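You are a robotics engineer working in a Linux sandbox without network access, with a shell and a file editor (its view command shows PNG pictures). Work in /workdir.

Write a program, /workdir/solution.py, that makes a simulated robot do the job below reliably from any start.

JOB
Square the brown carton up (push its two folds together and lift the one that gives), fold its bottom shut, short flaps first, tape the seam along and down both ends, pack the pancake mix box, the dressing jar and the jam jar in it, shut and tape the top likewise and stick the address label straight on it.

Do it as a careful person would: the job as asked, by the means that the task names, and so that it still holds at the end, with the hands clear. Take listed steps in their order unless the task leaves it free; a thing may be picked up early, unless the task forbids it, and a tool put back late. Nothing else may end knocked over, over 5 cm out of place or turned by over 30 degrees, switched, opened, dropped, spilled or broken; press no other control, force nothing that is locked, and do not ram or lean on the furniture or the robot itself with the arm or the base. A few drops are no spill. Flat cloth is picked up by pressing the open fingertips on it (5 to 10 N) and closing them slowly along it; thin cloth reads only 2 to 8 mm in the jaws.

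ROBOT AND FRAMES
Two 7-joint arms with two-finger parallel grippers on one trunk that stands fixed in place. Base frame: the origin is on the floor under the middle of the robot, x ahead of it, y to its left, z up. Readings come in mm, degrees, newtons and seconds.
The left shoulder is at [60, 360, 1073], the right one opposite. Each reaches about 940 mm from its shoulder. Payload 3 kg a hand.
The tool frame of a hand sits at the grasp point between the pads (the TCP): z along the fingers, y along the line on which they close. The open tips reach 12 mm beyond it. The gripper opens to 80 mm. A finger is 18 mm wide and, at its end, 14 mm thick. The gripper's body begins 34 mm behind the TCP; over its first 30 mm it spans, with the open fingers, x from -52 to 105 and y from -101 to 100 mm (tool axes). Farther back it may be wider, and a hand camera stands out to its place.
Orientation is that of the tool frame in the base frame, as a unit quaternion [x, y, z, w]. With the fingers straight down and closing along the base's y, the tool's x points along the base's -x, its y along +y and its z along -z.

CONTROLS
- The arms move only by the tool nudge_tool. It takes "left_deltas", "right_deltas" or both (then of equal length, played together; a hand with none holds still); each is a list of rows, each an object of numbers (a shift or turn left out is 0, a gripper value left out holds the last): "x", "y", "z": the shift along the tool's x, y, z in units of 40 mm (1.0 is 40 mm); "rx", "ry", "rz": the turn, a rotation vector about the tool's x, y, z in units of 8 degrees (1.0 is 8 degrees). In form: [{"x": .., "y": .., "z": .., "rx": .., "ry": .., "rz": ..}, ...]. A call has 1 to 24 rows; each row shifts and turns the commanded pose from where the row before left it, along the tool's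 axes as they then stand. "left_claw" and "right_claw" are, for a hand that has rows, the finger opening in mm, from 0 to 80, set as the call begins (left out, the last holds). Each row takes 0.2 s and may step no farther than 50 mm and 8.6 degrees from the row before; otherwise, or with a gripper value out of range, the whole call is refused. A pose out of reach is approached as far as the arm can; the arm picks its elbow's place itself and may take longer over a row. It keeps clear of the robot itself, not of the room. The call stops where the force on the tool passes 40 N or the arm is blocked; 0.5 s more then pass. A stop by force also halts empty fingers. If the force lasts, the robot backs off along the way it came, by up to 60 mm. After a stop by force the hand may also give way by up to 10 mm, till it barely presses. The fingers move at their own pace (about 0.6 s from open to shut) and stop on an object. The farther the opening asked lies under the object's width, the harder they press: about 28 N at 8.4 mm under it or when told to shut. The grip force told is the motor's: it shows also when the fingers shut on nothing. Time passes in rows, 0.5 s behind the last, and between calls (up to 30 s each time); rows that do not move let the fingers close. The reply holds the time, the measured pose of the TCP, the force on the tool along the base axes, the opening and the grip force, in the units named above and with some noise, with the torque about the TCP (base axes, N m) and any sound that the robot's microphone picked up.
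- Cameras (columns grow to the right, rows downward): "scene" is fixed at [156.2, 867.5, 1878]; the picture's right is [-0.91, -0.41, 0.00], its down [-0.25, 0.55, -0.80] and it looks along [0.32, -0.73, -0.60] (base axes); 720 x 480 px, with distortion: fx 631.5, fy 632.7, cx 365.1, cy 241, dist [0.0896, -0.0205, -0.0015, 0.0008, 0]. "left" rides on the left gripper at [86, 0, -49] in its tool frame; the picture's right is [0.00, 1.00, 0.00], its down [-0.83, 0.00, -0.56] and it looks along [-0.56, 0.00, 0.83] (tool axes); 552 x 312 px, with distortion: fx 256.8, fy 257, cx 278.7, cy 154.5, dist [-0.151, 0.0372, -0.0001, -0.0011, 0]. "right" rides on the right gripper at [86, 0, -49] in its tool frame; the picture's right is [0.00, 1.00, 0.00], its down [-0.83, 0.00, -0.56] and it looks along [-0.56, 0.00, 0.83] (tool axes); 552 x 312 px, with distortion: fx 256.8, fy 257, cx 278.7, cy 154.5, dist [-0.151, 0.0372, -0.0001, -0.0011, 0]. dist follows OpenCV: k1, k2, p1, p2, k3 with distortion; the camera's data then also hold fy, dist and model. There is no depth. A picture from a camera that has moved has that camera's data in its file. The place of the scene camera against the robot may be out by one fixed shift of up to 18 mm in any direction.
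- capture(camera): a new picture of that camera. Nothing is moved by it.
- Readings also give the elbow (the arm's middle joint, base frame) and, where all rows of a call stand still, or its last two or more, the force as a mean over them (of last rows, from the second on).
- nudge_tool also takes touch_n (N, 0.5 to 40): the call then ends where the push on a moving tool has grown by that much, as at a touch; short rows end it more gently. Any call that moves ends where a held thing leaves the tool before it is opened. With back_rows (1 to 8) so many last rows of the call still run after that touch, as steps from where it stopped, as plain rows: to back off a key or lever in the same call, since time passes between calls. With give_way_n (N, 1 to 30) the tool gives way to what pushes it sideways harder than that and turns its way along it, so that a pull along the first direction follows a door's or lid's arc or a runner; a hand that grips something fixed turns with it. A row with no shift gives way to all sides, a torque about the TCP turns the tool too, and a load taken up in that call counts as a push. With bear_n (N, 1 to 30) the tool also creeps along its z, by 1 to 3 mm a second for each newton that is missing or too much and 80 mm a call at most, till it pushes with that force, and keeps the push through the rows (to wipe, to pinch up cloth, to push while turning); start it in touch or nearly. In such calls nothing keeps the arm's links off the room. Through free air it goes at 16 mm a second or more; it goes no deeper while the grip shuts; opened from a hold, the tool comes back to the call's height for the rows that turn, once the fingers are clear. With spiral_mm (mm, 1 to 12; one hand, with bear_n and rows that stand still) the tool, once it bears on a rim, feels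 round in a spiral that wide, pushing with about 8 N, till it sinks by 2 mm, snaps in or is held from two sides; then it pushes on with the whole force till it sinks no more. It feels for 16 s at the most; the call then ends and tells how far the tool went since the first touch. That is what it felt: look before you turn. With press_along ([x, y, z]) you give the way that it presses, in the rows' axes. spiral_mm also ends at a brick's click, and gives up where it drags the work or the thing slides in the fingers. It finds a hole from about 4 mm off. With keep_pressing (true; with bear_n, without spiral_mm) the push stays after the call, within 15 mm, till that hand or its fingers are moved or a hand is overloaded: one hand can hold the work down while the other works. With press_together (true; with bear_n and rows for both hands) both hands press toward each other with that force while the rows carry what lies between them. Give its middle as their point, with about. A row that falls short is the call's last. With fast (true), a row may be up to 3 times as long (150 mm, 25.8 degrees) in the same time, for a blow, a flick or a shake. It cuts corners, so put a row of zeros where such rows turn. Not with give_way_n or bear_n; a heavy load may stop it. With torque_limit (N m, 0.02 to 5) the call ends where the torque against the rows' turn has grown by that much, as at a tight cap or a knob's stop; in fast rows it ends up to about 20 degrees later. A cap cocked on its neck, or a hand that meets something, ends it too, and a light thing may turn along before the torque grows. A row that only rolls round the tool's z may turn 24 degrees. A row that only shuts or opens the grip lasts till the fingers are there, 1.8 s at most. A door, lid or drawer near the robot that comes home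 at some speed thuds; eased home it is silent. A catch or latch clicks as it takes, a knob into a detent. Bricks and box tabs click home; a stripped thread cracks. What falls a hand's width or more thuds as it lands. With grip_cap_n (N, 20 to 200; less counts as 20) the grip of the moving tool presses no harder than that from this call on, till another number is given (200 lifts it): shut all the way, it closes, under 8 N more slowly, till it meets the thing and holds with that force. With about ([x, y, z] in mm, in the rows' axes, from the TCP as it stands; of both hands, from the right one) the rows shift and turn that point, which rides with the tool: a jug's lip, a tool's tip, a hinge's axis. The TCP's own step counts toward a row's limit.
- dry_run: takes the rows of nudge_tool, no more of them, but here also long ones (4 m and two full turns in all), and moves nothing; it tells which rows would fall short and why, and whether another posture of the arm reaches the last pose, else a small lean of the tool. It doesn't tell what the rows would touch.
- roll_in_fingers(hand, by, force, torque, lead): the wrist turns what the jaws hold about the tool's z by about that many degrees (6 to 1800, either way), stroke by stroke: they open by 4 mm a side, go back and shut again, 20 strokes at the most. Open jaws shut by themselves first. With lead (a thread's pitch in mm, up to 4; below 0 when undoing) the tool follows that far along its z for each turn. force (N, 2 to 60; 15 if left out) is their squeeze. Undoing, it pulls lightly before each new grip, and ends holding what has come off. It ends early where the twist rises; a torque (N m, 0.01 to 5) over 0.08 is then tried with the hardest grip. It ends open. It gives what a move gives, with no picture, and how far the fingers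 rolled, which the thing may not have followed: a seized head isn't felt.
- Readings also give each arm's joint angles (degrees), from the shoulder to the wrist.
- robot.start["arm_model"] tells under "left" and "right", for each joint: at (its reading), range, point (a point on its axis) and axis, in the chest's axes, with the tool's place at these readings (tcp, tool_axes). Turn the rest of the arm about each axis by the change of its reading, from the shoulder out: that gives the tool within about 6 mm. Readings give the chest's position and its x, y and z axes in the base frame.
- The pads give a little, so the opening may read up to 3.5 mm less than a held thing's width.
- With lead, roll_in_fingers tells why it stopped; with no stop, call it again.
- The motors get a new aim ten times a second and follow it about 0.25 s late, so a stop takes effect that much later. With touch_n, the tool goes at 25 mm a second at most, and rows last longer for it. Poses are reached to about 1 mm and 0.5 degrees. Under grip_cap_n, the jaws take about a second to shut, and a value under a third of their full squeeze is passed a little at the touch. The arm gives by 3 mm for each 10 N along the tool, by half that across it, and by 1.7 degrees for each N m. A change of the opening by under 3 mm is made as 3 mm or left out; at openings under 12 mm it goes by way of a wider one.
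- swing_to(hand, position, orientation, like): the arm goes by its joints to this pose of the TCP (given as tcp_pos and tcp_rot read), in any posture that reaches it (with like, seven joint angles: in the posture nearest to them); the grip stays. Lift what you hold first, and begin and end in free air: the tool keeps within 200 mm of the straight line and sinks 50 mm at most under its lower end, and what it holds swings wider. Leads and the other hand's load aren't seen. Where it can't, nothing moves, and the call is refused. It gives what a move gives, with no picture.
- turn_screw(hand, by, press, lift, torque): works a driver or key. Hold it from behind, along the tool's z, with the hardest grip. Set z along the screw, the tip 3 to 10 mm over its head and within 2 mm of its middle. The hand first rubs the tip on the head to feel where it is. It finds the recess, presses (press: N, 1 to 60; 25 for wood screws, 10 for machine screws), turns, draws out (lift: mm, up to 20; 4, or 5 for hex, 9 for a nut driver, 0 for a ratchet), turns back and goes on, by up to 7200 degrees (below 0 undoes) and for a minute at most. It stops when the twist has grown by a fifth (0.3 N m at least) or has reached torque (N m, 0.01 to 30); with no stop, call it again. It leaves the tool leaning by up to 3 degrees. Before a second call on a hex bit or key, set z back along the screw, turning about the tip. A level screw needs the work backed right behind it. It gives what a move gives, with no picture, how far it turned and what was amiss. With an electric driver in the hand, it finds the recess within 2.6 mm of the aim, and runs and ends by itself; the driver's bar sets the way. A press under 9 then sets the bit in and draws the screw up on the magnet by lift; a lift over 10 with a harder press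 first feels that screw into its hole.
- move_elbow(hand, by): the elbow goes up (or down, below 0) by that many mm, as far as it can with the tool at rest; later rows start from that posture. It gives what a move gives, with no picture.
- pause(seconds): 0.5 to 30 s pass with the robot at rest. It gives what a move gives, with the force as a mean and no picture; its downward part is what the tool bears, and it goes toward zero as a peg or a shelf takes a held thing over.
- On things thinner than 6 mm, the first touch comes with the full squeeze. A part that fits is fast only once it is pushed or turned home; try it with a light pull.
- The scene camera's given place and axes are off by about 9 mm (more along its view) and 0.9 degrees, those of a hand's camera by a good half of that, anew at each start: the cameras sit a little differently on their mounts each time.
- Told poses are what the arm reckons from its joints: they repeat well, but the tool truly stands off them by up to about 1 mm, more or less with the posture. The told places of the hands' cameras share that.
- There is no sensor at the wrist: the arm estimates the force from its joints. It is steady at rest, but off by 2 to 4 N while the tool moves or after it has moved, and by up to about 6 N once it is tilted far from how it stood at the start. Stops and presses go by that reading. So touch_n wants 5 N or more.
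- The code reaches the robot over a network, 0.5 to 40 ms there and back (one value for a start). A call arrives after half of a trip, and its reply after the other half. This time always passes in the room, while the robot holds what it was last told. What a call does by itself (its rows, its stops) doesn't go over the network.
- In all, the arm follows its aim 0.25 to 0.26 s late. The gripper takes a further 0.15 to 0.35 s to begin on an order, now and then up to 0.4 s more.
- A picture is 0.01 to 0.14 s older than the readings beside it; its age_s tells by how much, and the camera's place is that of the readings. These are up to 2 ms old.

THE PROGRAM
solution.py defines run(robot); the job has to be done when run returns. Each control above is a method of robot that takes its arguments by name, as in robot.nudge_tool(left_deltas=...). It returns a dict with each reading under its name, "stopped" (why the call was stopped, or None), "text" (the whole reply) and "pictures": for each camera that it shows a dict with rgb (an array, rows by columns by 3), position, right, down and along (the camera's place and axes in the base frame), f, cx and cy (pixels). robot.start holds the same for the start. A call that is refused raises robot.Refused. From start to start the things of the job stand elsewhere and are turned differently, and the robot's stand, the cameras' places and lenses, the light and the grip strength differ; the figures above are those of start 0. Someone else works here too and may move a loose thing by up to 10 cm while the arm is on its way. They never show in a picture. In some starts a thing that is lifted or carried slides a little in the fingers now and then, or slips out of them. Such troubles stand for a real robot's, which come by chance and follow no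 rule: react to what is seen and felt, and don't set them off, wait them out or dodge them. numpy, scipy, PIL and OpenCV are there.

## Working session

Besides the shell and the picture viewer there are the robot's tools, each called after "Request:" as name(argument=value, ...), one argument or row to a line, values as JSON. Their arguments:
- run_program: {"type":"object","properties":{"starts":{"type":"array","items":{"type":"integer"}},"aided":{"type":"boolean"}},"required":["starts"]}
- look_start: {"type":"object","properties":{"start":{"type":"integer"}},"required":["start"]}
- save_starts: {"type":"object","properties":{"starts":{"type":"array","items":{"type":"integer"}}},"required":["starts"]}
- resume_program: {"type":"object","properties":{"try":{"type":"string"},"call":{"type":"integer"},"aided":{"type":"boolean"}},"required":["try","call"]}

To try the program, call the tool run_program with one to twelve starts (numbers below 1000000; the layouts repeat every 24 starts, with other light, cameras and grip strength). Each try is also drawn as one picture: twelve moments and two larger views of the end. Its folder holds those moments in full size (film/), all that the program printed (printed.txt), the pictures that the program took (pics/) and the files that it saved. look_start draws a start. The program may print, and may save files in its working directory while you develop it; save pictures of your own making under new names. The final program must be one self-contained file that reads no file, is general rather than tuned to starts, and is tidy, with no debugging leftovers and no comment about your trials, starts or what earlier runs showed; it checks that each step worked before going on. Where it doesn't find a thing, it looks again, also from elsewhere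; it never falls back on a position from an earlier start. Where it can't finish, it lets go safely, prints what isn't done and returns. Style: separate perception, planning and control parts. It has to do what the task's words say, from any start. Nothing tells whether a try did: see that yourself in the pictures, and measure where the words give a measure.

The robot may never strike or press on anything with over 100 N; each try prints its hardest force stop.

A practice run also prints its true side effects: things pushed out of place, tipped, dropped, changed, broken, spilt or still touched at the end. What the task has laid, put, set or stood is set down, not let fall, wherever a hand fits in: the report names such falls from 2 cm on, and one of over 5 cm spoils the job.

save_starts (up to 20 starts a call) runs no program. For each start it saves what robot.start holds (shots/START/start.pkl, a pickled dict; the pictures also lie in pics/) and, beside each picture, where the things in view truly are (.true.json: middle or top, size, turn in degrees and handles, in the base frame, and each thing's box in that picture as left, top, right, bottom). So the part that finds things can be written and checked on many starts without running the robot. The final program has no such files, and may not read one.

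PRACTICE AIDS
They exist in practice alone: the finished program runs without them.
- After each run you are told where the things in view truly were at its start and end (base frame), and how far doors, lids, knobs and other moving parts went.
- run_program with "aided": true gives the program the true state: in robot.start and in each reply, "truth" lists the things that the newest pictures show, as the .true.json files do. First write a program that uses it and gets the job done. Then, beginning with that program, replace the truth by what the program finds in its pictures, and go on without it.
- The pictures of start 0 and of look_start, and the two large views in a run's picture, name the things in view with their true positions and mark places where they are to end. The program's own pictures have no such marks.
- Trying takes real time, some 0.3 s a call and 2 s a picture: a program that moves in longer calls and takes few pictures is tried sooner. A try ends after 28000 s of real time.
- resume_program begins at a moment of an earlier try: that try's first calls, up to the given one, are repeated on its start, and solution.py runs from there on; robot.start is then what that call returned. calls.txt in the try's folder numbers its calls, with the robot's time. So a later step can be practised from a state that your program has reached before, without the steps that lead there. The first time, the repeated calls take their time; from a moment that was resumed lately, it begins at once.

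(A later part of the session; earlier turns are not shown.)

```bash
cd /workdir && ls && wc -l src/*.py dev/*.py
```

```text
__pycache__
dev
pics
runs
shots
solution.py
src
start0
tmp
   189 src/10_geometry.py
    98 src/15_things.py
   219 src/30_arms.py
   289 src/40_plans.py
   273 src/45_choices.py
   159 src/50_body.py
   392 src/60_job.py
   186 dev/base.py
    92 dev/box.py
    20 dev/cam.py
   126 dev/fake.py
    95 dev/harness.py
    48 dev/kin.py
    13 dev/plot.py
  2199 total
```

```bash
cd /workdir && cat src/10_geometry.py src/15_things.py
```

```text
"""Square up a flat carton, tape its bottom, pack three goods, tape its top and label it.

Parts: geometry, perception, planning, control.  Units: mm, degrees, newtons; base frame.
"""
import functools
import itertools
import math

import cv2
import numpy as np

# =============================================================================================
# Geometry
# =============================================================================================

X, Y, Z = np.eye(3)
HANDS = ('left', 'right')
OTHER = {'left': 'right', 'right': 'left'}


class Trouble(Exception):
    """A step did not work out."""


def vec(*values):
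    return np.array(values, float)


def unit(v):
    return np.asarray(v, float) / np.linalg.norm(v)


def level(v):
    return vec(v[0], v[1], 0)


def sin(degrees):
    return math.sin(math.radians(degrees))


def cos(degrees):
    return math.cos(math.radians(degrees))


def wrap(degrees, period=360):
    return (degrees + period / 2) % period - period / 2


def heading(degrees):
    return vec(cos(degrees), sin(degrees), 0)


def bearing(v):
    return math.degrees(math.atan2(v[1], v[0]))


def from_rotvec(radians):
    return cv2.Rodrigues(np.asarray(radians, float))[0]


def to_rotvec(R):
    return cv2.Rodrigues(np.ascontiguousarray(R))[0].ravel()


def turn(axis, degrees):
    return from_rotvec(unit(axis) * math.radians(degrees))


def axes(z, x):
    """The rotation with this z axis whose x axis is nearest to x."""
    z = unit(z)
    x = unit(x - z * (z @ x))
    return np.column_stack([x, np.cross(z, x), z])


def leaning(camera_side, degrees):
    """Fingers down, the camera toward camera_side and raised by leaning the hand away from it."""
    side = unit(level(camera_side))
    return axes(side * sin(degrees) - Z * cos(degrees), side * cos(degrees) + Z * sin(degrees))


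DOWN = leaning(-X, 0)


class Pose:
    """A place and an orientation."""

    def __init__(self, p, R=np.eye(3)):
        self.p, self.R = np.asarray(p, float), R

    @staticmethod
    def upright(p, yaw):
        return Pose(p, turn(Z, yaw))

    @staticmethod
    def touching(point, R, tip):
        """The pose with orientation R whose own point tip lies at point."""
        return Pose(point - R @ tip, R)

    x = property(lambda self: self.R[:, 0])
    y = property(lambda self: self.R[:, 1])
    z = property(lambda self: self.R[:, 2])
    yaw = property(lambda self: bearing(self.x))

    def __matmul__(self, other):
        return Pose(self.p + self.R @ other.p, self.R @ other.R)

    def inverse(self):
        return Pose(-self.R.T @ self.p, self.R.T)

    def at(self, x, y, z):
        return self.p + self.R @ (x, y, z)

    def outer(self, points):
        return np.asarray(points) @ self.R.T + self.p

    def inner(self, points):
        return (np.asarray(points) - self.p) @ self.R

    def moved(self, shift):
        return Pose(self.p + shift, self.R)

    def raised(self, by):
        return self.moved(Z * by)

    def at_height(self, z):
        return self.raised(z - self.p[2])

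    def backed(self, by):
        return self.moved(-self.z * by)

    def angle_to(self, other):
        return math.degrees(np.linalg.norm(to_rotvec(self.R.T @ other.R)))

    def distance_to(self, other):
        return float(np.linalg.norm(self.p - other.p))

    def toward(self, other, share):
        return Pose(self.p + (other.p - self.p) * share, self.R @ from_rotvec(to_rotvec(self.R.T @ other.R) * share))


def subdivide(paths, step, swivel):
    """Fills in equally long lists of poses, in step with each other; their first poses are left out."""
    filled = [[] for _ in paths]
    for k in range(1, len(paths[0])):
        count = max(max(1, math.ceil(path[k - 1].distance_to(path[k]) / step - 1e-3),
                        math.ceil(path[k - 1].angle_to(path[k]) / swivel - 1e-3)) for path in paths)
        for path, out in zip(paths, filled):
            out += [path[k - 1].toward(path[k], i / count) for i in range(1, count + 1)]
    return filled


class Solid:
    """A block: the pose of its middle and its size.  Fingers and loads may come close to a support."""

    def __init__(self, pose, size, support=False):
        self.pose, self.half, self.support = pose, np.asarray(size, float) / 2, support

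    def placed(self, pose):
        return Solid(pose @ self.pose, 2 * self.half, self.support)

    def corners(self):
        return self.pose.outer(np.array(list(itertools.product((-1, 1), repeat=3))) * self.half)

    def distance(self, points):
        out = np.abs(self.pose.inner(points)) - self.half
        return np.linalg.norm(np.maximum(out, 0), axis=-1) + np.minimum(out.max(axis=-1), 0)

    def surface(self, spacing=25):
        """Points all over the block's faces."""
        ticks = [np.linspace(-h, h, 1 + math.ceil(2 * h / spacing)) for h in self.half]
        grid = np.stack(np.meshgrid(*ticks), -1).reshape(-1, 3)
        return self.pose.outer(grid[(np.abs(grid) >= self.half - 1e-6).any(axis=1)])


def block(x, y, z, support=False):
    """The solid between these limits along each axis."""
    limits = np.array([x, y, z], float)
    return Solid(Pose(limits.mean(axis=1)), np.abs(limits[:, 1] - limits[:, 0]), support)


def clearance(points, solids, radii=0):
    """The least distance from balls to solids, along the last axis of the balls."""
    least = np.full(np.shape(points)[:-2], 999.0)
    for solid in solids:
        least = np.minimum(least, (solid.distance(points) - radii).min(axis=-1, initial=999))
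    return least


# ---------------------------------------------------------------------------------------------
# The shapes of the things
# ---------------------------------------------------------------------------------------------

CARD, LENGTH, WIDTH, FLAP = 3.5, 210, 150, 75.5
LONG_HINGE, SHORT_HINGE = 50.5, 47.0            # from the middle of the walls
RIGHT, FAR, LEFT, NEAR = range(4)               # the walls; left and right are the long ones
ON_FLAPS, ON_BOTTOM = LONG_HINGE + FLAP, LONG_HINGE + CARD / 2      # height of the middle over the table
SHUT = (90, 90, 90, 90)


class Carton:
    """The carton: x along its long walls, y across them, z toward the flaps that are worked on."""

    def __init__(self, pose, upper=(0, 0, 0, 0), lower=(0, 0, 0, 0), skew=90):
        self.pose, self.upper, self.lower, self.skew = pose, tuple(upper), tuple(lower), skew

    def changed(self, **values):
        return Carton(**{**vars(self), **values})

    def with_flap(self, wall, angle):
        return self.changed(upper=[angle if k == wall else old for k, old in enumerate(self.upper)])

    @staticmethod
    def lying(floor, skew):
        """The carton on the long wall whose middle is floor, with its z toward -x of floor."""
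        return Carton(floor @ Pose((0, 0, WIDTH / 2 + CARD), np.column_stack([-Y, Z, -X])), skew=skew)

    def floor(self):
        """The frame on the table under a lying carton."""
        return self.pose @ Carton.lying(Pose((0, 0, 0)), 90).pose.inverse()

    def lid(self):
        """The frame in the middle of the upper face of the shut carton."""
        return self.pose @ Pose((0, 0, ON_BOTTOM))

    def wall(self, k):
        """The middle of a wall: y outward, z along the tube."""
        first, rise = vec(-LENGTH / 2, -WIDTH / 2, 0), heading(self.skew) * WIDTH
        ring = [first, first + LENGTH * X, first + LENGTH * X + rise, first + rise]
        along = unit(ring[(k + 1) % 4] - ring[k])
        outward = np.cross(along, Z)
        middle = (ring[k] + ring[(k + 1) % 4]) / 2 + outward * CARD / 2
        return self.pose @ Pose(middle, np.column_stack([-along, outward, Z]))

    def flap(self, k, angle=None, end=1):
        """The middle of a flap's hinge: y along its outer face's normal, z toward its free edge."""
        angle = (self.upper if end > 0 else self.lower)[k] if angle is None else angle
        hinge = SHORT_HINGE if k % 2 else LONG_HINGE
        return self.wall(k) @ Pose((0, 0, end * hinge), turn(Y, 90 - 90 * end) @ turn(X, angle))

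    def solids(self):
        plates = []
        for k in range(4):
            half, hinge = (WIDTH / 2, SHORT_HINGE) if k % 2 else (LENGTH / 2, LONG_HINGE)
            plates.append(block((-half, half), (-CARD / 2, CARD / 2), (-hinge, hinge)).placed(self.wall(k)))
            plates += [block((2 - half, half - 2), (-CARD / 2, CARD / 2), (0, FLAP)).placed(self.flap(k, end=end))
                       for end in (1, -1)]
        return plates


# The other things have their frame on the table under their middle.
PANCAKE, DRESSING, JAM, GUN, FEEDER, LEAFLET, TABLE, CARTON = (
    'pancake mix box', 'dressing jar', 'jam jar', 'tape gun', 'label feeder', 'leaflet', 'table', 'carton')
GOODS = (PANCAKE, DRESSING, JAM)
PANCAKE_SIZE, JAR_RADIUS, JAR_HEIGHT = (105, 54, 42), 25, 65
GUN_HUB, GUN_ROLLER, GUN_GRIP = vec(37.5, 12.5, 53), vec(141.5, -49, 27), vec(-42, -17, 29)
ROLLER_RADIUS = 12.5
FEEDER_HEIGHT, LABEL_LENGTH, LABEL_WIDTH = 75, 114, 76
LABEL_END = vec(-83, 0, FEEDER_HEIGHT)          # the middle of the label's free end, in the feeder's frame
TABLE_DEPTH, TABLE_WIDTH = 497, 947             # x of the table points from its near edge to the wall
JAR_SHAPE = [Solid(Pose((0, 0, JAR_HEIGHT / 2), turn(Z, angle)), (2 * JAR_RADIUS, 26, JAR_HEIGHT)) for angle in (0, 60, 120)]
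SHAPES = {
    PANCAKE: [Solid(Pose((0, 0, PANCAKE_SIZE[2] / 2)), PANCAKE_SIZE)],
    DRESSING: JAR_SHAPE,
    JAM: JAR_SHAPE,
    GUN: [Solid(Pose(GUN_HUB * (1, 1, 0) + 28 * Z, turn(Z, angle)), (106, 54, 56)) for angle in (0, 60, 120)]
    + [block((-153, -20), (-29, -5), (12, 46)), block((70, 154), (-62, -18), (0, 54))],
    FEEDER: [block((-59, 59), (-60, 60), (0, FEEDER_HEIGHT)), block((-84, 0), (-38, 38), (FEEDER_HEIGHT - 3, FEEDER_HEIGHT + 3))],
    LEAFLET: [Solid(Pose((10, 0, 145), turn(Y, 22)), (14, 420, 316)), block((-68, 68), (-210, 210), (0, 25))],
    TABLE: [block((-TABLE_DEPTH / 2, TABLE_DEPTH / 2), (-TABLE_WIDTH / 2, TABLE_WIDTH / 2), (-60, 0), support=True),
            block((TABLE_DEPTH / 2, 900), (-2000, 2000), (-740, 1500))],
}



class Room:
    """What is known to stand where."""

    def __init__(self):
        self.places = {}
        self.carton = None

    def solids(self, *but):
        found = [solid.placed(pose) for name, pose in self.places.items() if name not in but for solid in SHAPES[name]]
        return found + (self.carton.solids() if self.carton and CARTON not in but else [])
```

```bash
cd /workdir && cat src/30_arms.py src/40_plans.py
```

```text
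# =============================================================================================
# Planning: the arms
# =============================================================================================

TIP_CAMERA_SIDE, TIP_FAR_SIDE = vec(9, 0, 12), vec(-9, 0, 12)      # edges of the fingertips, tool frame
HAND_BALLS = np.array(                                             # x, y, z, radius in the tool frame
    [(0, y, -56, 24) for y in range(-80, 81, 20)]
    + [(0, -45, -85, 30), (0, 0, -85, 32), (0, 45, -85, 30), (-38, 0, -58, 19), (-38, 0, -72, 19),
       (88, 0, -62, 25), (52, 0, -75, 15), (0, 0, -125, 46), (0, -55, -122, 32), (0, 55, -122, 32),
       (0, 0, -170, 48), (0, 0, -210, 54)], float)
STRAIGHT_ELBOW = 30            # the fourth joint's reading when the arm is stretched
ENOUGH_MARGIN = 22             # degrees from the joints' limits beyond which nothing is gained
ENOUGH_ROOM = 25               # mm from obstacles beyond which nothing is gained
STRIDE = 35, 9                 # mm and degrees between the poses at which a path is checked
NO_LOAD = np.zeros((0, 4))


def finger_balls(opening):
    return np.array([(0, side * (opening / 2 + out), z, radius) for side in (-1, 1)
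                     for out, z, radius in ((7, 3, 9), (9, -10, 11), (13, -24, 13))], float)


class Arm:
    """The kinematics of one arm, worked out for many postures at once."""

    def __init__(self, model, chest):
        self.zero = np.array(model['at'], float)
        self.limits = np.array(model['range'], float)
        self.limits[3, 0] = STRAIGHT_ELBOW
        self.points = chest.outer(model['point'])
        self.axes = np.array([unit(chest.R @ axis) for axis in model['axis']])
        self.tool = chest @ Pose(model['tcp'], np.array(model['tool_axes'], float).T)
        self.cross = np.array([np.cross(np.eye(3), axis) for axis in self.axes])
        self.shoulder = self.points[0]

    def chain(self, q):
        """The tool's places and orientations, and the joints' points and axes."""
        angles = np.radians(q - self.zero)[:, :, None, None]
        spins = np.eye(3) + np.sin(angles) * self.cross + (1 - np.cos(angles)) * (self.cross @ self.cross)
        R, t = np.broadcast_to(np.eye(3), (len(q), 3, 3)), np.zeros((len(q), 3))
        points, directions = np.empty((len(q), 7, 3)), np.empty((len(q), 7, 3))
        for i in range(7):
            points[:, i], directions[:, i] = R @ self.points[i] + t, R @ self.axes[i]
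            R = R @ spins[:, i]
            t = points[:, i] - R @ self.points[i]
        return R @ self.tool.p + t, R @ self.tool.R, points, directions

    def nearer(self, q, pose):
        """The least joint motion toward a pose, and how far off the tool was (mm)."""
        p, R, points, directions = self.chain(q)
        Q = pose.R @ R.transpose(0, 2, 1)
        spin = np.stack([Q[:, 2, 1] - Q[:, 1, 2], Q[:, 0, 2] - Q[:, 2, 0], Q[:, 1, 0] - Q[:, 0, 1]], 1) / 2
        size = np.linalg.norm(spin, axis=1) + 1e-12
        spin *= (np.arctan2(size, (np.trace(Q, axis1=1, axis2=2) - 1) / 2) / size)[:, None]
        error = np.hstack([(pose.p - p) / 300, spin])
        J = np.concatenate([np.cross(directions, p[:, None] - points) / 300, directions], 2)
        step = np.degrees(J @ np.linalg.solve(J.transpose(0, 2, 1) @ J + 4e-4 * np.eye(6), error[:, :, None]))[:, :, 0]
        step *= np.minimum(1, 25 / (np.abs(step).max(axis=1, keepdims=True) + 1e-9))
        return q + step, 300 * np.linalg.norm(error, axis=1)

    def postures(self, pose, count=90):
        """Different postures that reach a pose."""
        q = np.random.RandomState(0).uniform(self.limits[:, 0] * 0.85, self.limits[:, 1] * 0.85, (count, 7))
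        q[:, 1], q[:, 3] = np.abs(q[:, 1]) * 0.8, 100
        for _ in range(32):
            q, off = self.nearer(q, pose)
            q = np.clip(q, self.limits[:, 0] + 4, self.limits[:, 1] - 4)
        kept = []
        for posture in q[off < 1]:
            if all(np.abs(posture - other).max() > 8 for other in kept):
                kept.append(posture)
        return np.array(kept).reshape(-1, 7)

    def follow(self, q, path):
        """The postures along a path (steps, postures, joints) and each one's least margin to the limits."""
        trail, lost = [q], np.zeros(len(q), bool)
        for pose in subdivide([path], *STRIDE)[0]:
            for _ in range(3):
                q, off = self.nearer(q, pose)
            lost |= (off > 3) | (np.abs(q - trail[-1]).max(axis=1) > 35)
            trail.append(q)
            if lost.all():
                break
        trail = np.array(trail)
        return trail, np.where(lost, -99, self.margin(trail).min(axis=0))

    def margin(self, q):
        return np.minimum(q - self.limits[:, 0], self.limits[:, 1] - q).min(axis=-1)

    def balls(self, q, extra=NO_LOAD):
        """The middles and radii of balls that cover forearm, wrist, hand and what rides on the tool."""
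        p, R, points, directions = self.chain(q)
        riding = np.vstack([HAND_BALLS, extra])
        elbow, wrist, across = points[:, 3], points[:, 5], directions[:, 5]
        links = [(wrist, 58), (wrist + 70 * across, 52), (wrist + (elbow - wrist) * 0.25 + 60 * across, 48),
                 ((elbow + wrist) / 2, 62), (wrist + (elbow - wrist) * 0.75, 66), (elbow, 80)]
        middles = np.concatenate([np.stack([middle for middle, _ in links], 1),
                                  p[:, None] + riding[:, :3] @ R.transpose(0, 2, 1)], 1)
        return middles, np.concatenate([[radius for _, radius in links], riding[:, 3]])

    def sweep(self, q, path):
        """The arm's balls at each pose of a path that it follows from one posture."""
        trail = self.follow(q, path)[0][:, 0]
        return self.balls(trail[np.minimum(np.arange(len(path)), len(trail) - 1)])

    def room(self, trail, solids, extra=NO_LOAD, other=None):
        """For each posture's trail, the least distance to the solids and to the other arm's balls (still or in step)."""
        middles, radii = self.balls(trail.reshape(-1, 7), extra)
        own = len(radii) - len(extra)
        least = np.minimum(clearance(middles, [solid for solid in solids if not solid.support], radii),
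                           clearance(middles[:, :own], [solid for solid in solids if solid.support], radii[:own]))
        least, middles = least.reshape(trail.shape[:2]), middles.reshape(*trail.shape[:2], -1, 3)
        for k, radius in enumerate(other[1] if other else ()):
            apart = np.linalg.norm(middles - other[0][:, None, None, k], axis=-1) - radii - radius
            least = np.minimum(least, apart.min(axis=-1))
        return least.min(axis=0)

    def rate(self, q, path, solids, extra=NO_LOAD, other=None):
        """How well each posture follows a path; at 0 it meets a limit or an obstacle."""
        if not len(q):
            return np.zeros(0)
        trail, margin = self.follow(q, path)
        score = np.minimum(margin, ENOUGH_MARGIN)
        able = margin > 0
        if able.any():
            room = self.room(trail[:, able], solids, extra, other)
            score[able] = np.minimum(score[able], 3 + room) + np.minimum(room, ENOUGH_ROOM) / 10 + score[able] / 10
        return score

    def best_rating(self, path, solids=(), extra=NO_LOAD):
        return self.rate(self.postures(path[0]), path, solids, extra).max(initial=-99)


def tilt_and_twist(R):
    """An orientation as a tilt from straight down (rotation vector) and a twist about the fingers."""
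    axis = np.cross(-Z, R[:, 2])
    size = np.linalg.norm(axis)
    tilt = axis / size * math.atan2(size, -R[2, 2]) if size > 1e-9 else np.zeros(3)
    return tilt, bearing((DOWN.T @ from_rotvec(-tilt) @ R)[:, 0])


def crossings(start, end):
    """Ways from one pose to another that keep the fingers as low as they can, twisting either way round."""
    (tilt0, twist0), (tilt1, twist1) = tilt_and_twist(start.R), tilt_and_twist(end.R)
    short = wrap(twist1 - twist0)
    for twist in (short, short - math.copysign(360, short)):
        if abs(twist) < 320:
            count = max(3, math.ceil(abs(twist) / 30))
            yield [Pose(start.p + (end.p - start.p) * share,
                        from_rotvec(tilt0 + (tilt1 - tilt0) * share) @ DOWN @ turn(Z, twist0 + twist * share))
                   for share in np.linspace(0, 1, count + 1)]


class Routes:
    """Finds ways through free air for one arm, from where it stands."""

    HEIGHTS = (0, 960, 1040, 1120, 1200)
    GOOD = 18

    def __init__(self, arm, q, start, solids, extra, other):
        self.arm, self.q, self.start = arm, q, start
        self.solids, self.extra, self.other = solids, extra, other

    def toward(self, goal, rate):
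        """Yields (poses before a swing, the swing's posture or None, poses after), the best first.

        rate tells how good the postures are in which the arm may arrive."""
        found, tried = [], set()
        for height in self.HEIGHTS:
            lifted, hover = (pose.at_height(max(height, pose.p[2])) for pose in (self.start, goal))
            if (lifted.p[2], hover.p[2]) in tried:
                continue
            tried.add((lifted.p[2], hover.p[2]))
            for crossing in self.direct(lifted, hover):
                way = crossing + [goal]
                rating, q = self.travel(self.q, [self.start] + way)
                if rating[0] > 0:
                    rating = min(rating[0], rate(q)[0])
                    if rating >= self.GOOD:
                        yield [], None, way
                    else:
                        found.append((rating, ([], None, way)))
            if 1000 < height < 1200:
                found += self.swings(lifted, hover, goal, rate)
        found.sort(key=lambda entry: -entry[0])
        yield from (route for rating, route in found[:8] if rating > 0)

    def direct(self, lifted, hover):
        """Straight crossings, then ones that bend toward the robot, to the arm's own side or away from the robot."""
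        outward = unit(level((lifted.p + hover.p) / 2 - self.arm.shoulder))
        aside = np.cross(Z, outward) * np.sign(self.arm.shoulder[1])
        for bend in (0 * Z, -110 * outward, 160 * aside, 70 * outward, 160 * aside - 110 * outward):
            for crossing in crossings(lifted, hover):
                shares = np.linspace(0, 1, len(crossing))
                yield [pose.moved(bend * sin(180 * share)) for pose, share in zip(crossing, shares)]

    def travel(self, q, way):
        """Rates a way through free air.  Where it starts or ends near something, it may stay that near."""
        trail, margin = self.arm.follow(q, way)
        if (margin <= 0).all():
            return margin, trail[-1]
        return np.minimum(np.minimum(margin + 8, 30), self.clearness(trail)), trail[-1]

    def clearness(self, trail):
        room, *ends = (self.arm.room(part, self.solids, self.extra, self.other) for part in (trail, trail[:1], trail[-1:]))
        return np.where(room >= np.maximum(np.minimum(*ends), -8) - 1, 30, room - 6)

    def swings(self, lifted, hover, goal, rate):
        rating, q = self.travel(self.q, [self.start, lifted])
        postures = self.arm.postures(hover)
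        if rating[0] <= 0 or not len(postures):
            return []
        ratings, arrived = self.travel(postures, [hover, goal])
        ratings = np.minimum(ratings, rate(arrived))
        trail = q + (postures - q) * np.linspace(0, 1, 25)[:, None, None]
        ratings = np.minimum(ratings, self.clearness(trail) - 8) - np.abs(postures - q).max(axis=1) / 60
        return [(rating, ([lifted], posture, [hover, goal])) for rating, posture in zip(ratings, postures)]


# =============================================================================================
# Planning: the paths of the steps
# =============================================================================================

SIDES = {'left': 1, 'right': -1}
LONG_WALLS = {'left': LEFT, 'right': RIGHT}


def ramp(x, xs, ys):
    return float(np.interp(x, xs, ys))


def span(first, last, step):
    return np.linspace(first, last, 1 + max(1, math.ceil(abs(last - first) / step)))


def by_hand(pairs):
    return {hand: [pair[hand] for pair in pairs] for hand in pairs[0]}


# ---- squaring the carton up

def fold_grip(floor, skew, left_push, right_push):
    """Fingertips in the notches of both folds.  The left hand leans out as the wall rises toward its camera."""
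    lean = ramp(skew, (15, 30, 45, 60, 70, 90), (10, 12, 25, 38, 45, 63))
    left_height = max(CARD, 1.5 + 18 * sin(lean), 2 + 61 * sin(lean) - 56 * cos(lean))
    crease = floor.at(0, -LENGTH / 2, CARD)
    left = crease + floor.y * math.sqrt(LENGTH ** 2 - (left_height - CARD) ** 2) + Z * (left_height - CARD)
    right = crease + (Z * sin(skew) - floor.y * cos(skew)) * (WIDTH - right_push)
    return {'left': Pose.touching(left + unit(right - left) * left_push, leaning(-floor.y, lean), TIP_CAMERA_SIDE),
            'right': Pose.touching(right, leaning(floor.y, 10), TIP_CAMERA_SIDE)}


def fold_approach(floor):
    apart = fold_grip(floor, 2, -7, -7)
    return {hand: [pose.raised(110), pose.raised(12), pose] for hand, pose in apart.items()}


def fold_lift(start, goal):
    """The folds are pushed together and the right one is lifted, while the carton is slid to its goal."""
    pairs = [fold_grip(start, 2, 8, 8)]
    for skew in span(6, 90, 4):
        push = ramp(skew, (6, 15, 30, 45, 70, 78), (8, 6, 4, 3, 3, 1))
        pairs.append(fold_grip(start.toward(goal, ramp(skew, (20, 86), (0, 1))), skew, push, push))
    return by_hand(pairs + [fold_grip(goal, 90, 1, 4)])


def fold_release(floor):
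    pose = fold_grip(floor, 90, 1, 4)['left']
    return [pose.moved(floor.y * 8 - Z * 3), pose.moved(floor.y * 22 - Z * 2), pose.moved(floor.y * 45 + Z * 60),
            pose.moved(floor.y * 60 + Z * 200)]


def fold_arc(floor, first, last):
    """The right fingertips alone carry their fold on, bearing on it so that the carton stays put."""
    return [fold_grip(floor, skew, 0, ramp(skew, (90, 115, 133), (4, 2.5, 1.5)) if last > first else -1)['right']
            for skew in span(first, last, 4)]


# ---- standing it up

def flap_pinch(carton, yaw, camera):
    """A level hand on the edge of the uppermost flap of the lying tube."""
    flap = carton.flap(LEFT)
    pointing = turn(Z, yaw) @ -flap.z
    return Pose(flap.at(0, 0, FLAP - 11), axes(pointing, camera * np.cross(Z, pointing)))


def standing_up(carton, place):
    """The carton's poses from lying to standing on its flaps at a place."""
    floor, poses = carton.floor(), []
    swivel = wrap(place.yaw - floor.yaw + 90, 180)
    swivel += 180 if swivel < 0 else 0
    for share in np.linspace(0, 1, 13):
        tip = 90 * ramp(share, (0, 0.7), (0, 1))
        under = (WIDTH / 2 + CARD) * cos(tip) + ON_FLAPS * sin(tip)
        middle = floor.p + (place.p - floor.p) * share + Z * (under + 25)
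        poses.append(Pose(middle, turn(Z, swivel * ramp(share, (0.1, 1), (0, 1))) @ turn(floor.y, tip) @ carton.pose.R))
    return poses + [poses[-1].raised(-19), poses[-1].raised(-26.5)]


# ---- folding the flaps

def short_fold(carton, wall, angle, press):
    """The shut right fingertips ride on the free edge of a short flap."""
    inward = -carton.wall(wall).y
    edge = carton.flap(wall, min(angle, 90)).at(0, CARD / 2, FLAP) + carton.pose.y * 15 - inward * 6
    sunk = press + 56 * math.tan(math.radians(max(0, angle - 90)))
    return Pose.touching(edge - Z * sunk, leaning(carton.pose.y, 28), TIP_FAR_SIDE)


def short_folding(carton, wall):
    first = carton.upper[wall]
    touch = short_fold(carton, wall, first, 0)
    fold = [short_fold(carton, wall, angle, ramp(angle, (0, 20, 45, 90), (6, 4.5, 2, 0.5)))
            for angle in span(first, 110, 5)]
    back = [short_fold(carton, wall, angle, -2) for angle in span(100, 40, 10)]
    return [touch.raised(35), touch.raised(4)], fold, back + [back[-1].raised(40)]


def short_hold(carton):
    """The open right fingertips hold both short flaps down."""
    return Pose.touching(carton.pose.at(0, 15, SHORT_HINGE + CARD / 2 - 0.5), leaning(carton.pose.y, 28), TIP_FAR_SIDE)


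def long_fold(carton, hand, angle, press):
    """Shut fingertips ride on the free edge of a long flap; the left ones keep clear of the holding hand."""
    along, out, back = (-85, 35, 35) if hand == 'left' else (25, 30, 5)
    box, wall = carton.pose, LONG_WALLS[hand]
    pointing = -Z - carton.wall(wall).y * math.tan(math.radians(out)) + box.x * math.tan(math.radians(back))
    edge = carton.flap(wall, angle).at(0, CARD / 2, FLAP) + box.x * along
    return Pose.touching(edge - Z * press, axes(pointing, -box.x), TIP_CAMERA_SIDE)


def long_folding(carton, hand, first, last):
    return [long_fold(carton, hand, angle, ramp(angle, (-30, 0, 20, 45, 90), (3, 4.5, 5.5, 2.5, 0)))
            for angle in span(first, last, 5)]


def seam_press(carton, depth=7):
    """The left fingertips astride the seam, at its near end."""
    lid = carton.lid()
    return Pose.touching(lid.at(-82, 0, -depth), leaning(-lid.x, -35), TIP_CAMERA_SIDE)


def side_press(carton, depth=9):
    """The left fingertips on the left flap, beside the gun's track."""
    lid = carton.lid()
    return Pose.touching(lid.at(20, 52, -depth), leaning(lid.y, -45), TIP_CAMERA_SIDE)


# ---- turning it over

def wall_press(middle, side, angle, cone, press):
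    """Fingertips on a long wall; the wrist points toward the robot at angle 0 and straight up at 90."""
    outward = side * middle.y
    wrist = outward * sin(cone) + (Z * sin(angle) - middle.x * cos(angle)) * cos(cone)
    return Pose.touching(middle.p + outward * (WIDTH / 2 + CARD - press), axes(-wrist, outward), TIP_FAR_SIDE)


def squeeze(middle, turned, press):
    """The left fingertips are a pivot; the open right ones turn the carton about it."""
    return {'left': wall_press(middle, 1, 75, 50, press), 'right': wall_press(middle, -1, 35 + turned, 45, press)}


def quarter_turn(start, goal, below, beside):
    """Both hands' poses for a quarter turn; the carton reaches below and beside the pivot by so much."""
    pairs = [squeeze(start, 0, 4), squeeze(start.raised(12), 0, 4)]
    for turned in span(0, 90, 7.5):
        height = start.p[2] - below + below * cos(turned) + beside * sin(turned) + 14
        pairs.append(squeeze(start.toward(goal, turned / 90).at_height(height), turned, 4))
    return by_hand(pairs + [squeeze(goal.raised(5), 90, 4), squeeze(goal.raised(-0.5), 90, 4)])


def turning_over(carton, site):
    """The carton's middle before and after each of two quarter turns, and the hands' paths for them."""
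    end, regrip = LENGTH / 2 + CARD, 10
    halfway, last = site.moved(site.x * 15).raised(end), site.raised(ON_BOTTOM + regrip)
    again = halfway.moved(-site.x * regrip)
    return [(carton.pose, halfway, quarter_turn(carton.pose, halfway, ON_FLAPS, end)),
            (again, last, quarter_turn(again, last, end, ON_BOTTOM + regrip))]


# ---- opening the top out for packing

def flap_push(flap, R, reach, face):
    """The fingertips' nearest edge on a flap's inner (-1) or outer (+1) face."""
    tip = min((TIP_CAMERA_SIDE, TIP_FAR_SIDE), key=lambda tip: face * (R @ tip) @ flap.y)
    return Pose.touching(flap.at(0, face * CARD / 2, reach), R, tip)


def long_spread(carton, angle):
    lean = ramp(-angle, (0, 40, 90), (22, 20, 8))
    return {hand: flap_push(carton.flap(wall, angle), leaning(carton.wall(wall).y, -lean), 63, -1)
            for hand, wall in LONG_WALLS.items()}


def long_gather(carton, angle, lean=35):
    """The fingers lift the spread long flaps by their edges, then push on their outer faces."""
    poses = {}
    for hand, wall in LONG_WALLS.items():
        flap, R = carton.flap(wall, angle), leaning(carton.wall(wall).y, -lean)
        poses[hand] = (Pose.touching(flap.at(0, CARD / 2, FLAP), R, TIP_FAR_SIDE - 14 * Z) if angle < -lean
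                       else Pose.touching(flap.at(0, CARD / 2, FLAP - 14), R, TIP_FAR_SIDE))
    return poses


# ---- taping

GUN_HOLD = Pose(GUN_GRIP, axes(-Z, -X))


def gun_pose(lid, along, height, pitch):
    """The gun with its roller's middle at this place over the seam, its handle raised by pitch."""
    forward, up = lid.x * cos(pitch) - Z * sin(pitch), lid.x * sin(pitch) + Z * cos(pitch)
    return Pose.touching(lid.at(along, 0, height), np.column_stack([forward, up, np.cross(forward, up)]), GUN_ROLLER)


def tape_track(bite=4.5, down=56):
    """Stretches of (along, height, pitch) of the roller: up the far end, along the seam, down the near end."""
    end, gap = LENGTH / 2 + CARD, ROLLER_RADIUS - bite
    far = [(end + gap, height, 95) for height in span(-down, 0, 10)]
    far += [(end + ramp(a, (0, 90), (gap, 11)) * cos(a), ramp(a, (0, 90), (gap, 11)) * sin(a), 95 - a * 20 / 90)
            for a in span(15, 90, 15)]
    top = [(along, 11, ramp(along, (-end, end), (35, 75))) for along in span(end, -end, 12)]
    near = [(-end - ramp(a, (0, 90), (11, gap)) * sin(a), ramp(a, (0, 90), (11, gap)) * cos(a), 35 - a * 50 / 90)
            for a in span(10, 90, 10)]
    near += [(-end - gap, height, -15) for height in span(-8, -down, 10)]
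    return far, top, near


def cutting_track(down=56):
    """The roller backs off the near end and the handle rises, till the blade faces the wall."""
    return [(-135, -down, pitch) for pitch in span(-15, 55, 7)]


# ---- labelling

LABEL_ASIDE = -36        # from the seam
LABEL_BALLS = np.array([(x, 0, z, radius) for x in (-20, 20) for z, radius in ((50, 22), (85, 36))], float)


def label_hold(frame, point, pitch, camera):
    """A hand that points along the frame's x and down by pitch, closing in the upright plane."""
    return Pose(point, axes(frame.x * cos(pitch) - Z * sin(pitch), camera * frame.y))


def label_peeling(feeder, camera):
    pinch = label_hold(feeder, feeder.outer(LABEL_END + (6, 0, 13)), 30, camera)
    lifts = ((0, 10), (8, 30), (25, 60), (45, 90), (50, 130))
    return [pinch.backed(45), pinch] + [pinch.moved(feeder.x * ahead + Z * up) for ahead, up in lifts]


def label_laying(lid, camera):
    """The hanging label's far end is set on a long flap, and the hand comes down in an arc round it."""
    end = lid.at(LABEL_LENGTH / 2, LABEL_ASIDE, 0)
    arc = [label_hold(lid, end + 106 * (Z * sin(angle) - lid.x * cos(angle)), 45, camera) for angle in span(55, 12.5, 5)]
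    return [arc[0].raised(50)] + arc


def label_dab(lid, along, depth):
    return Pose.touching(lid.at(along, LABEL_ASIDE, -depth), leaning(-lid.x, 0), 12 * Z)


# ---- taking things

def good_grasp(name, place, camera_side, lean):
    """The fingertips near the top of a good, which leaves the hand high above it."""
    height, aside = (PANCAKE_SIZE[2] - (5 if lean else 0), 0) if name == PANCAKE else (JAR_HEIGHT - 1, -lean / 5)
    return Pose(place.at(0, 0, height) + camera_side * aside, leaning(camera_side, lean))


def hub_press(gun, shoulder, camera, aside, depth):
    """The fingertips on the near half of the gun's roll, leaning as much as the reach asks for."""
    hub = gun.outer(GUN_HUB)
    outward = level(hub - shoulder)
    lean = ramp(np.linalg.norm(outward), (800, 880, 910), (12, 30, 42))
    return Pose.touching(hub - unit(outward) * 20 - Z * depth, leaning(turn(Z, aside) @ outward * camera, camera * lean),
                         TIP_FAR_SIDE if camera > 0 else TIP_CAMERA_SIDE)


def flat_press(floor, depth):
    """The open fingertips on the middle of the flat carton."""
    return Pose.touching(floor.at(0, -WIDTH / 2, 12 - depth), leaning(-floor.x, 0), 12 * Z)


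def riding(pose, places):
    """The poses of a hand that goes with a thing through these places; it has this pose at the first."""
    hold = places[0].inverse() @ pose
    return [place @ hold for place in places]


def load_balls(name, hold):
    """Small balls all over a thing that is held; hold is the tool's pose in the thing's frame."""
    points = hold.inner(np.vstack([solid.surface(55) for solid in SHAPES[name]]))
    return np.column_stack([points, np.full(len(points), 4.0)])


# ---- looking

CAMERA_PLACE, CAMERA_SLANT = vec(86, 0, -49), 34


def viewpoint(target, azimuth, slant, distance):
    """The hand's pose whose camera looks at a target along azimuth, slanting so far from straight down."""
    sight = heading(azimuth) * sin(slant) - Z * cos(slant)
    return Pose.touching(target - sight * distance, leaning(-heading(azimuth), CAMERA_SLANT - slant), CAMERA_PLACE)
```

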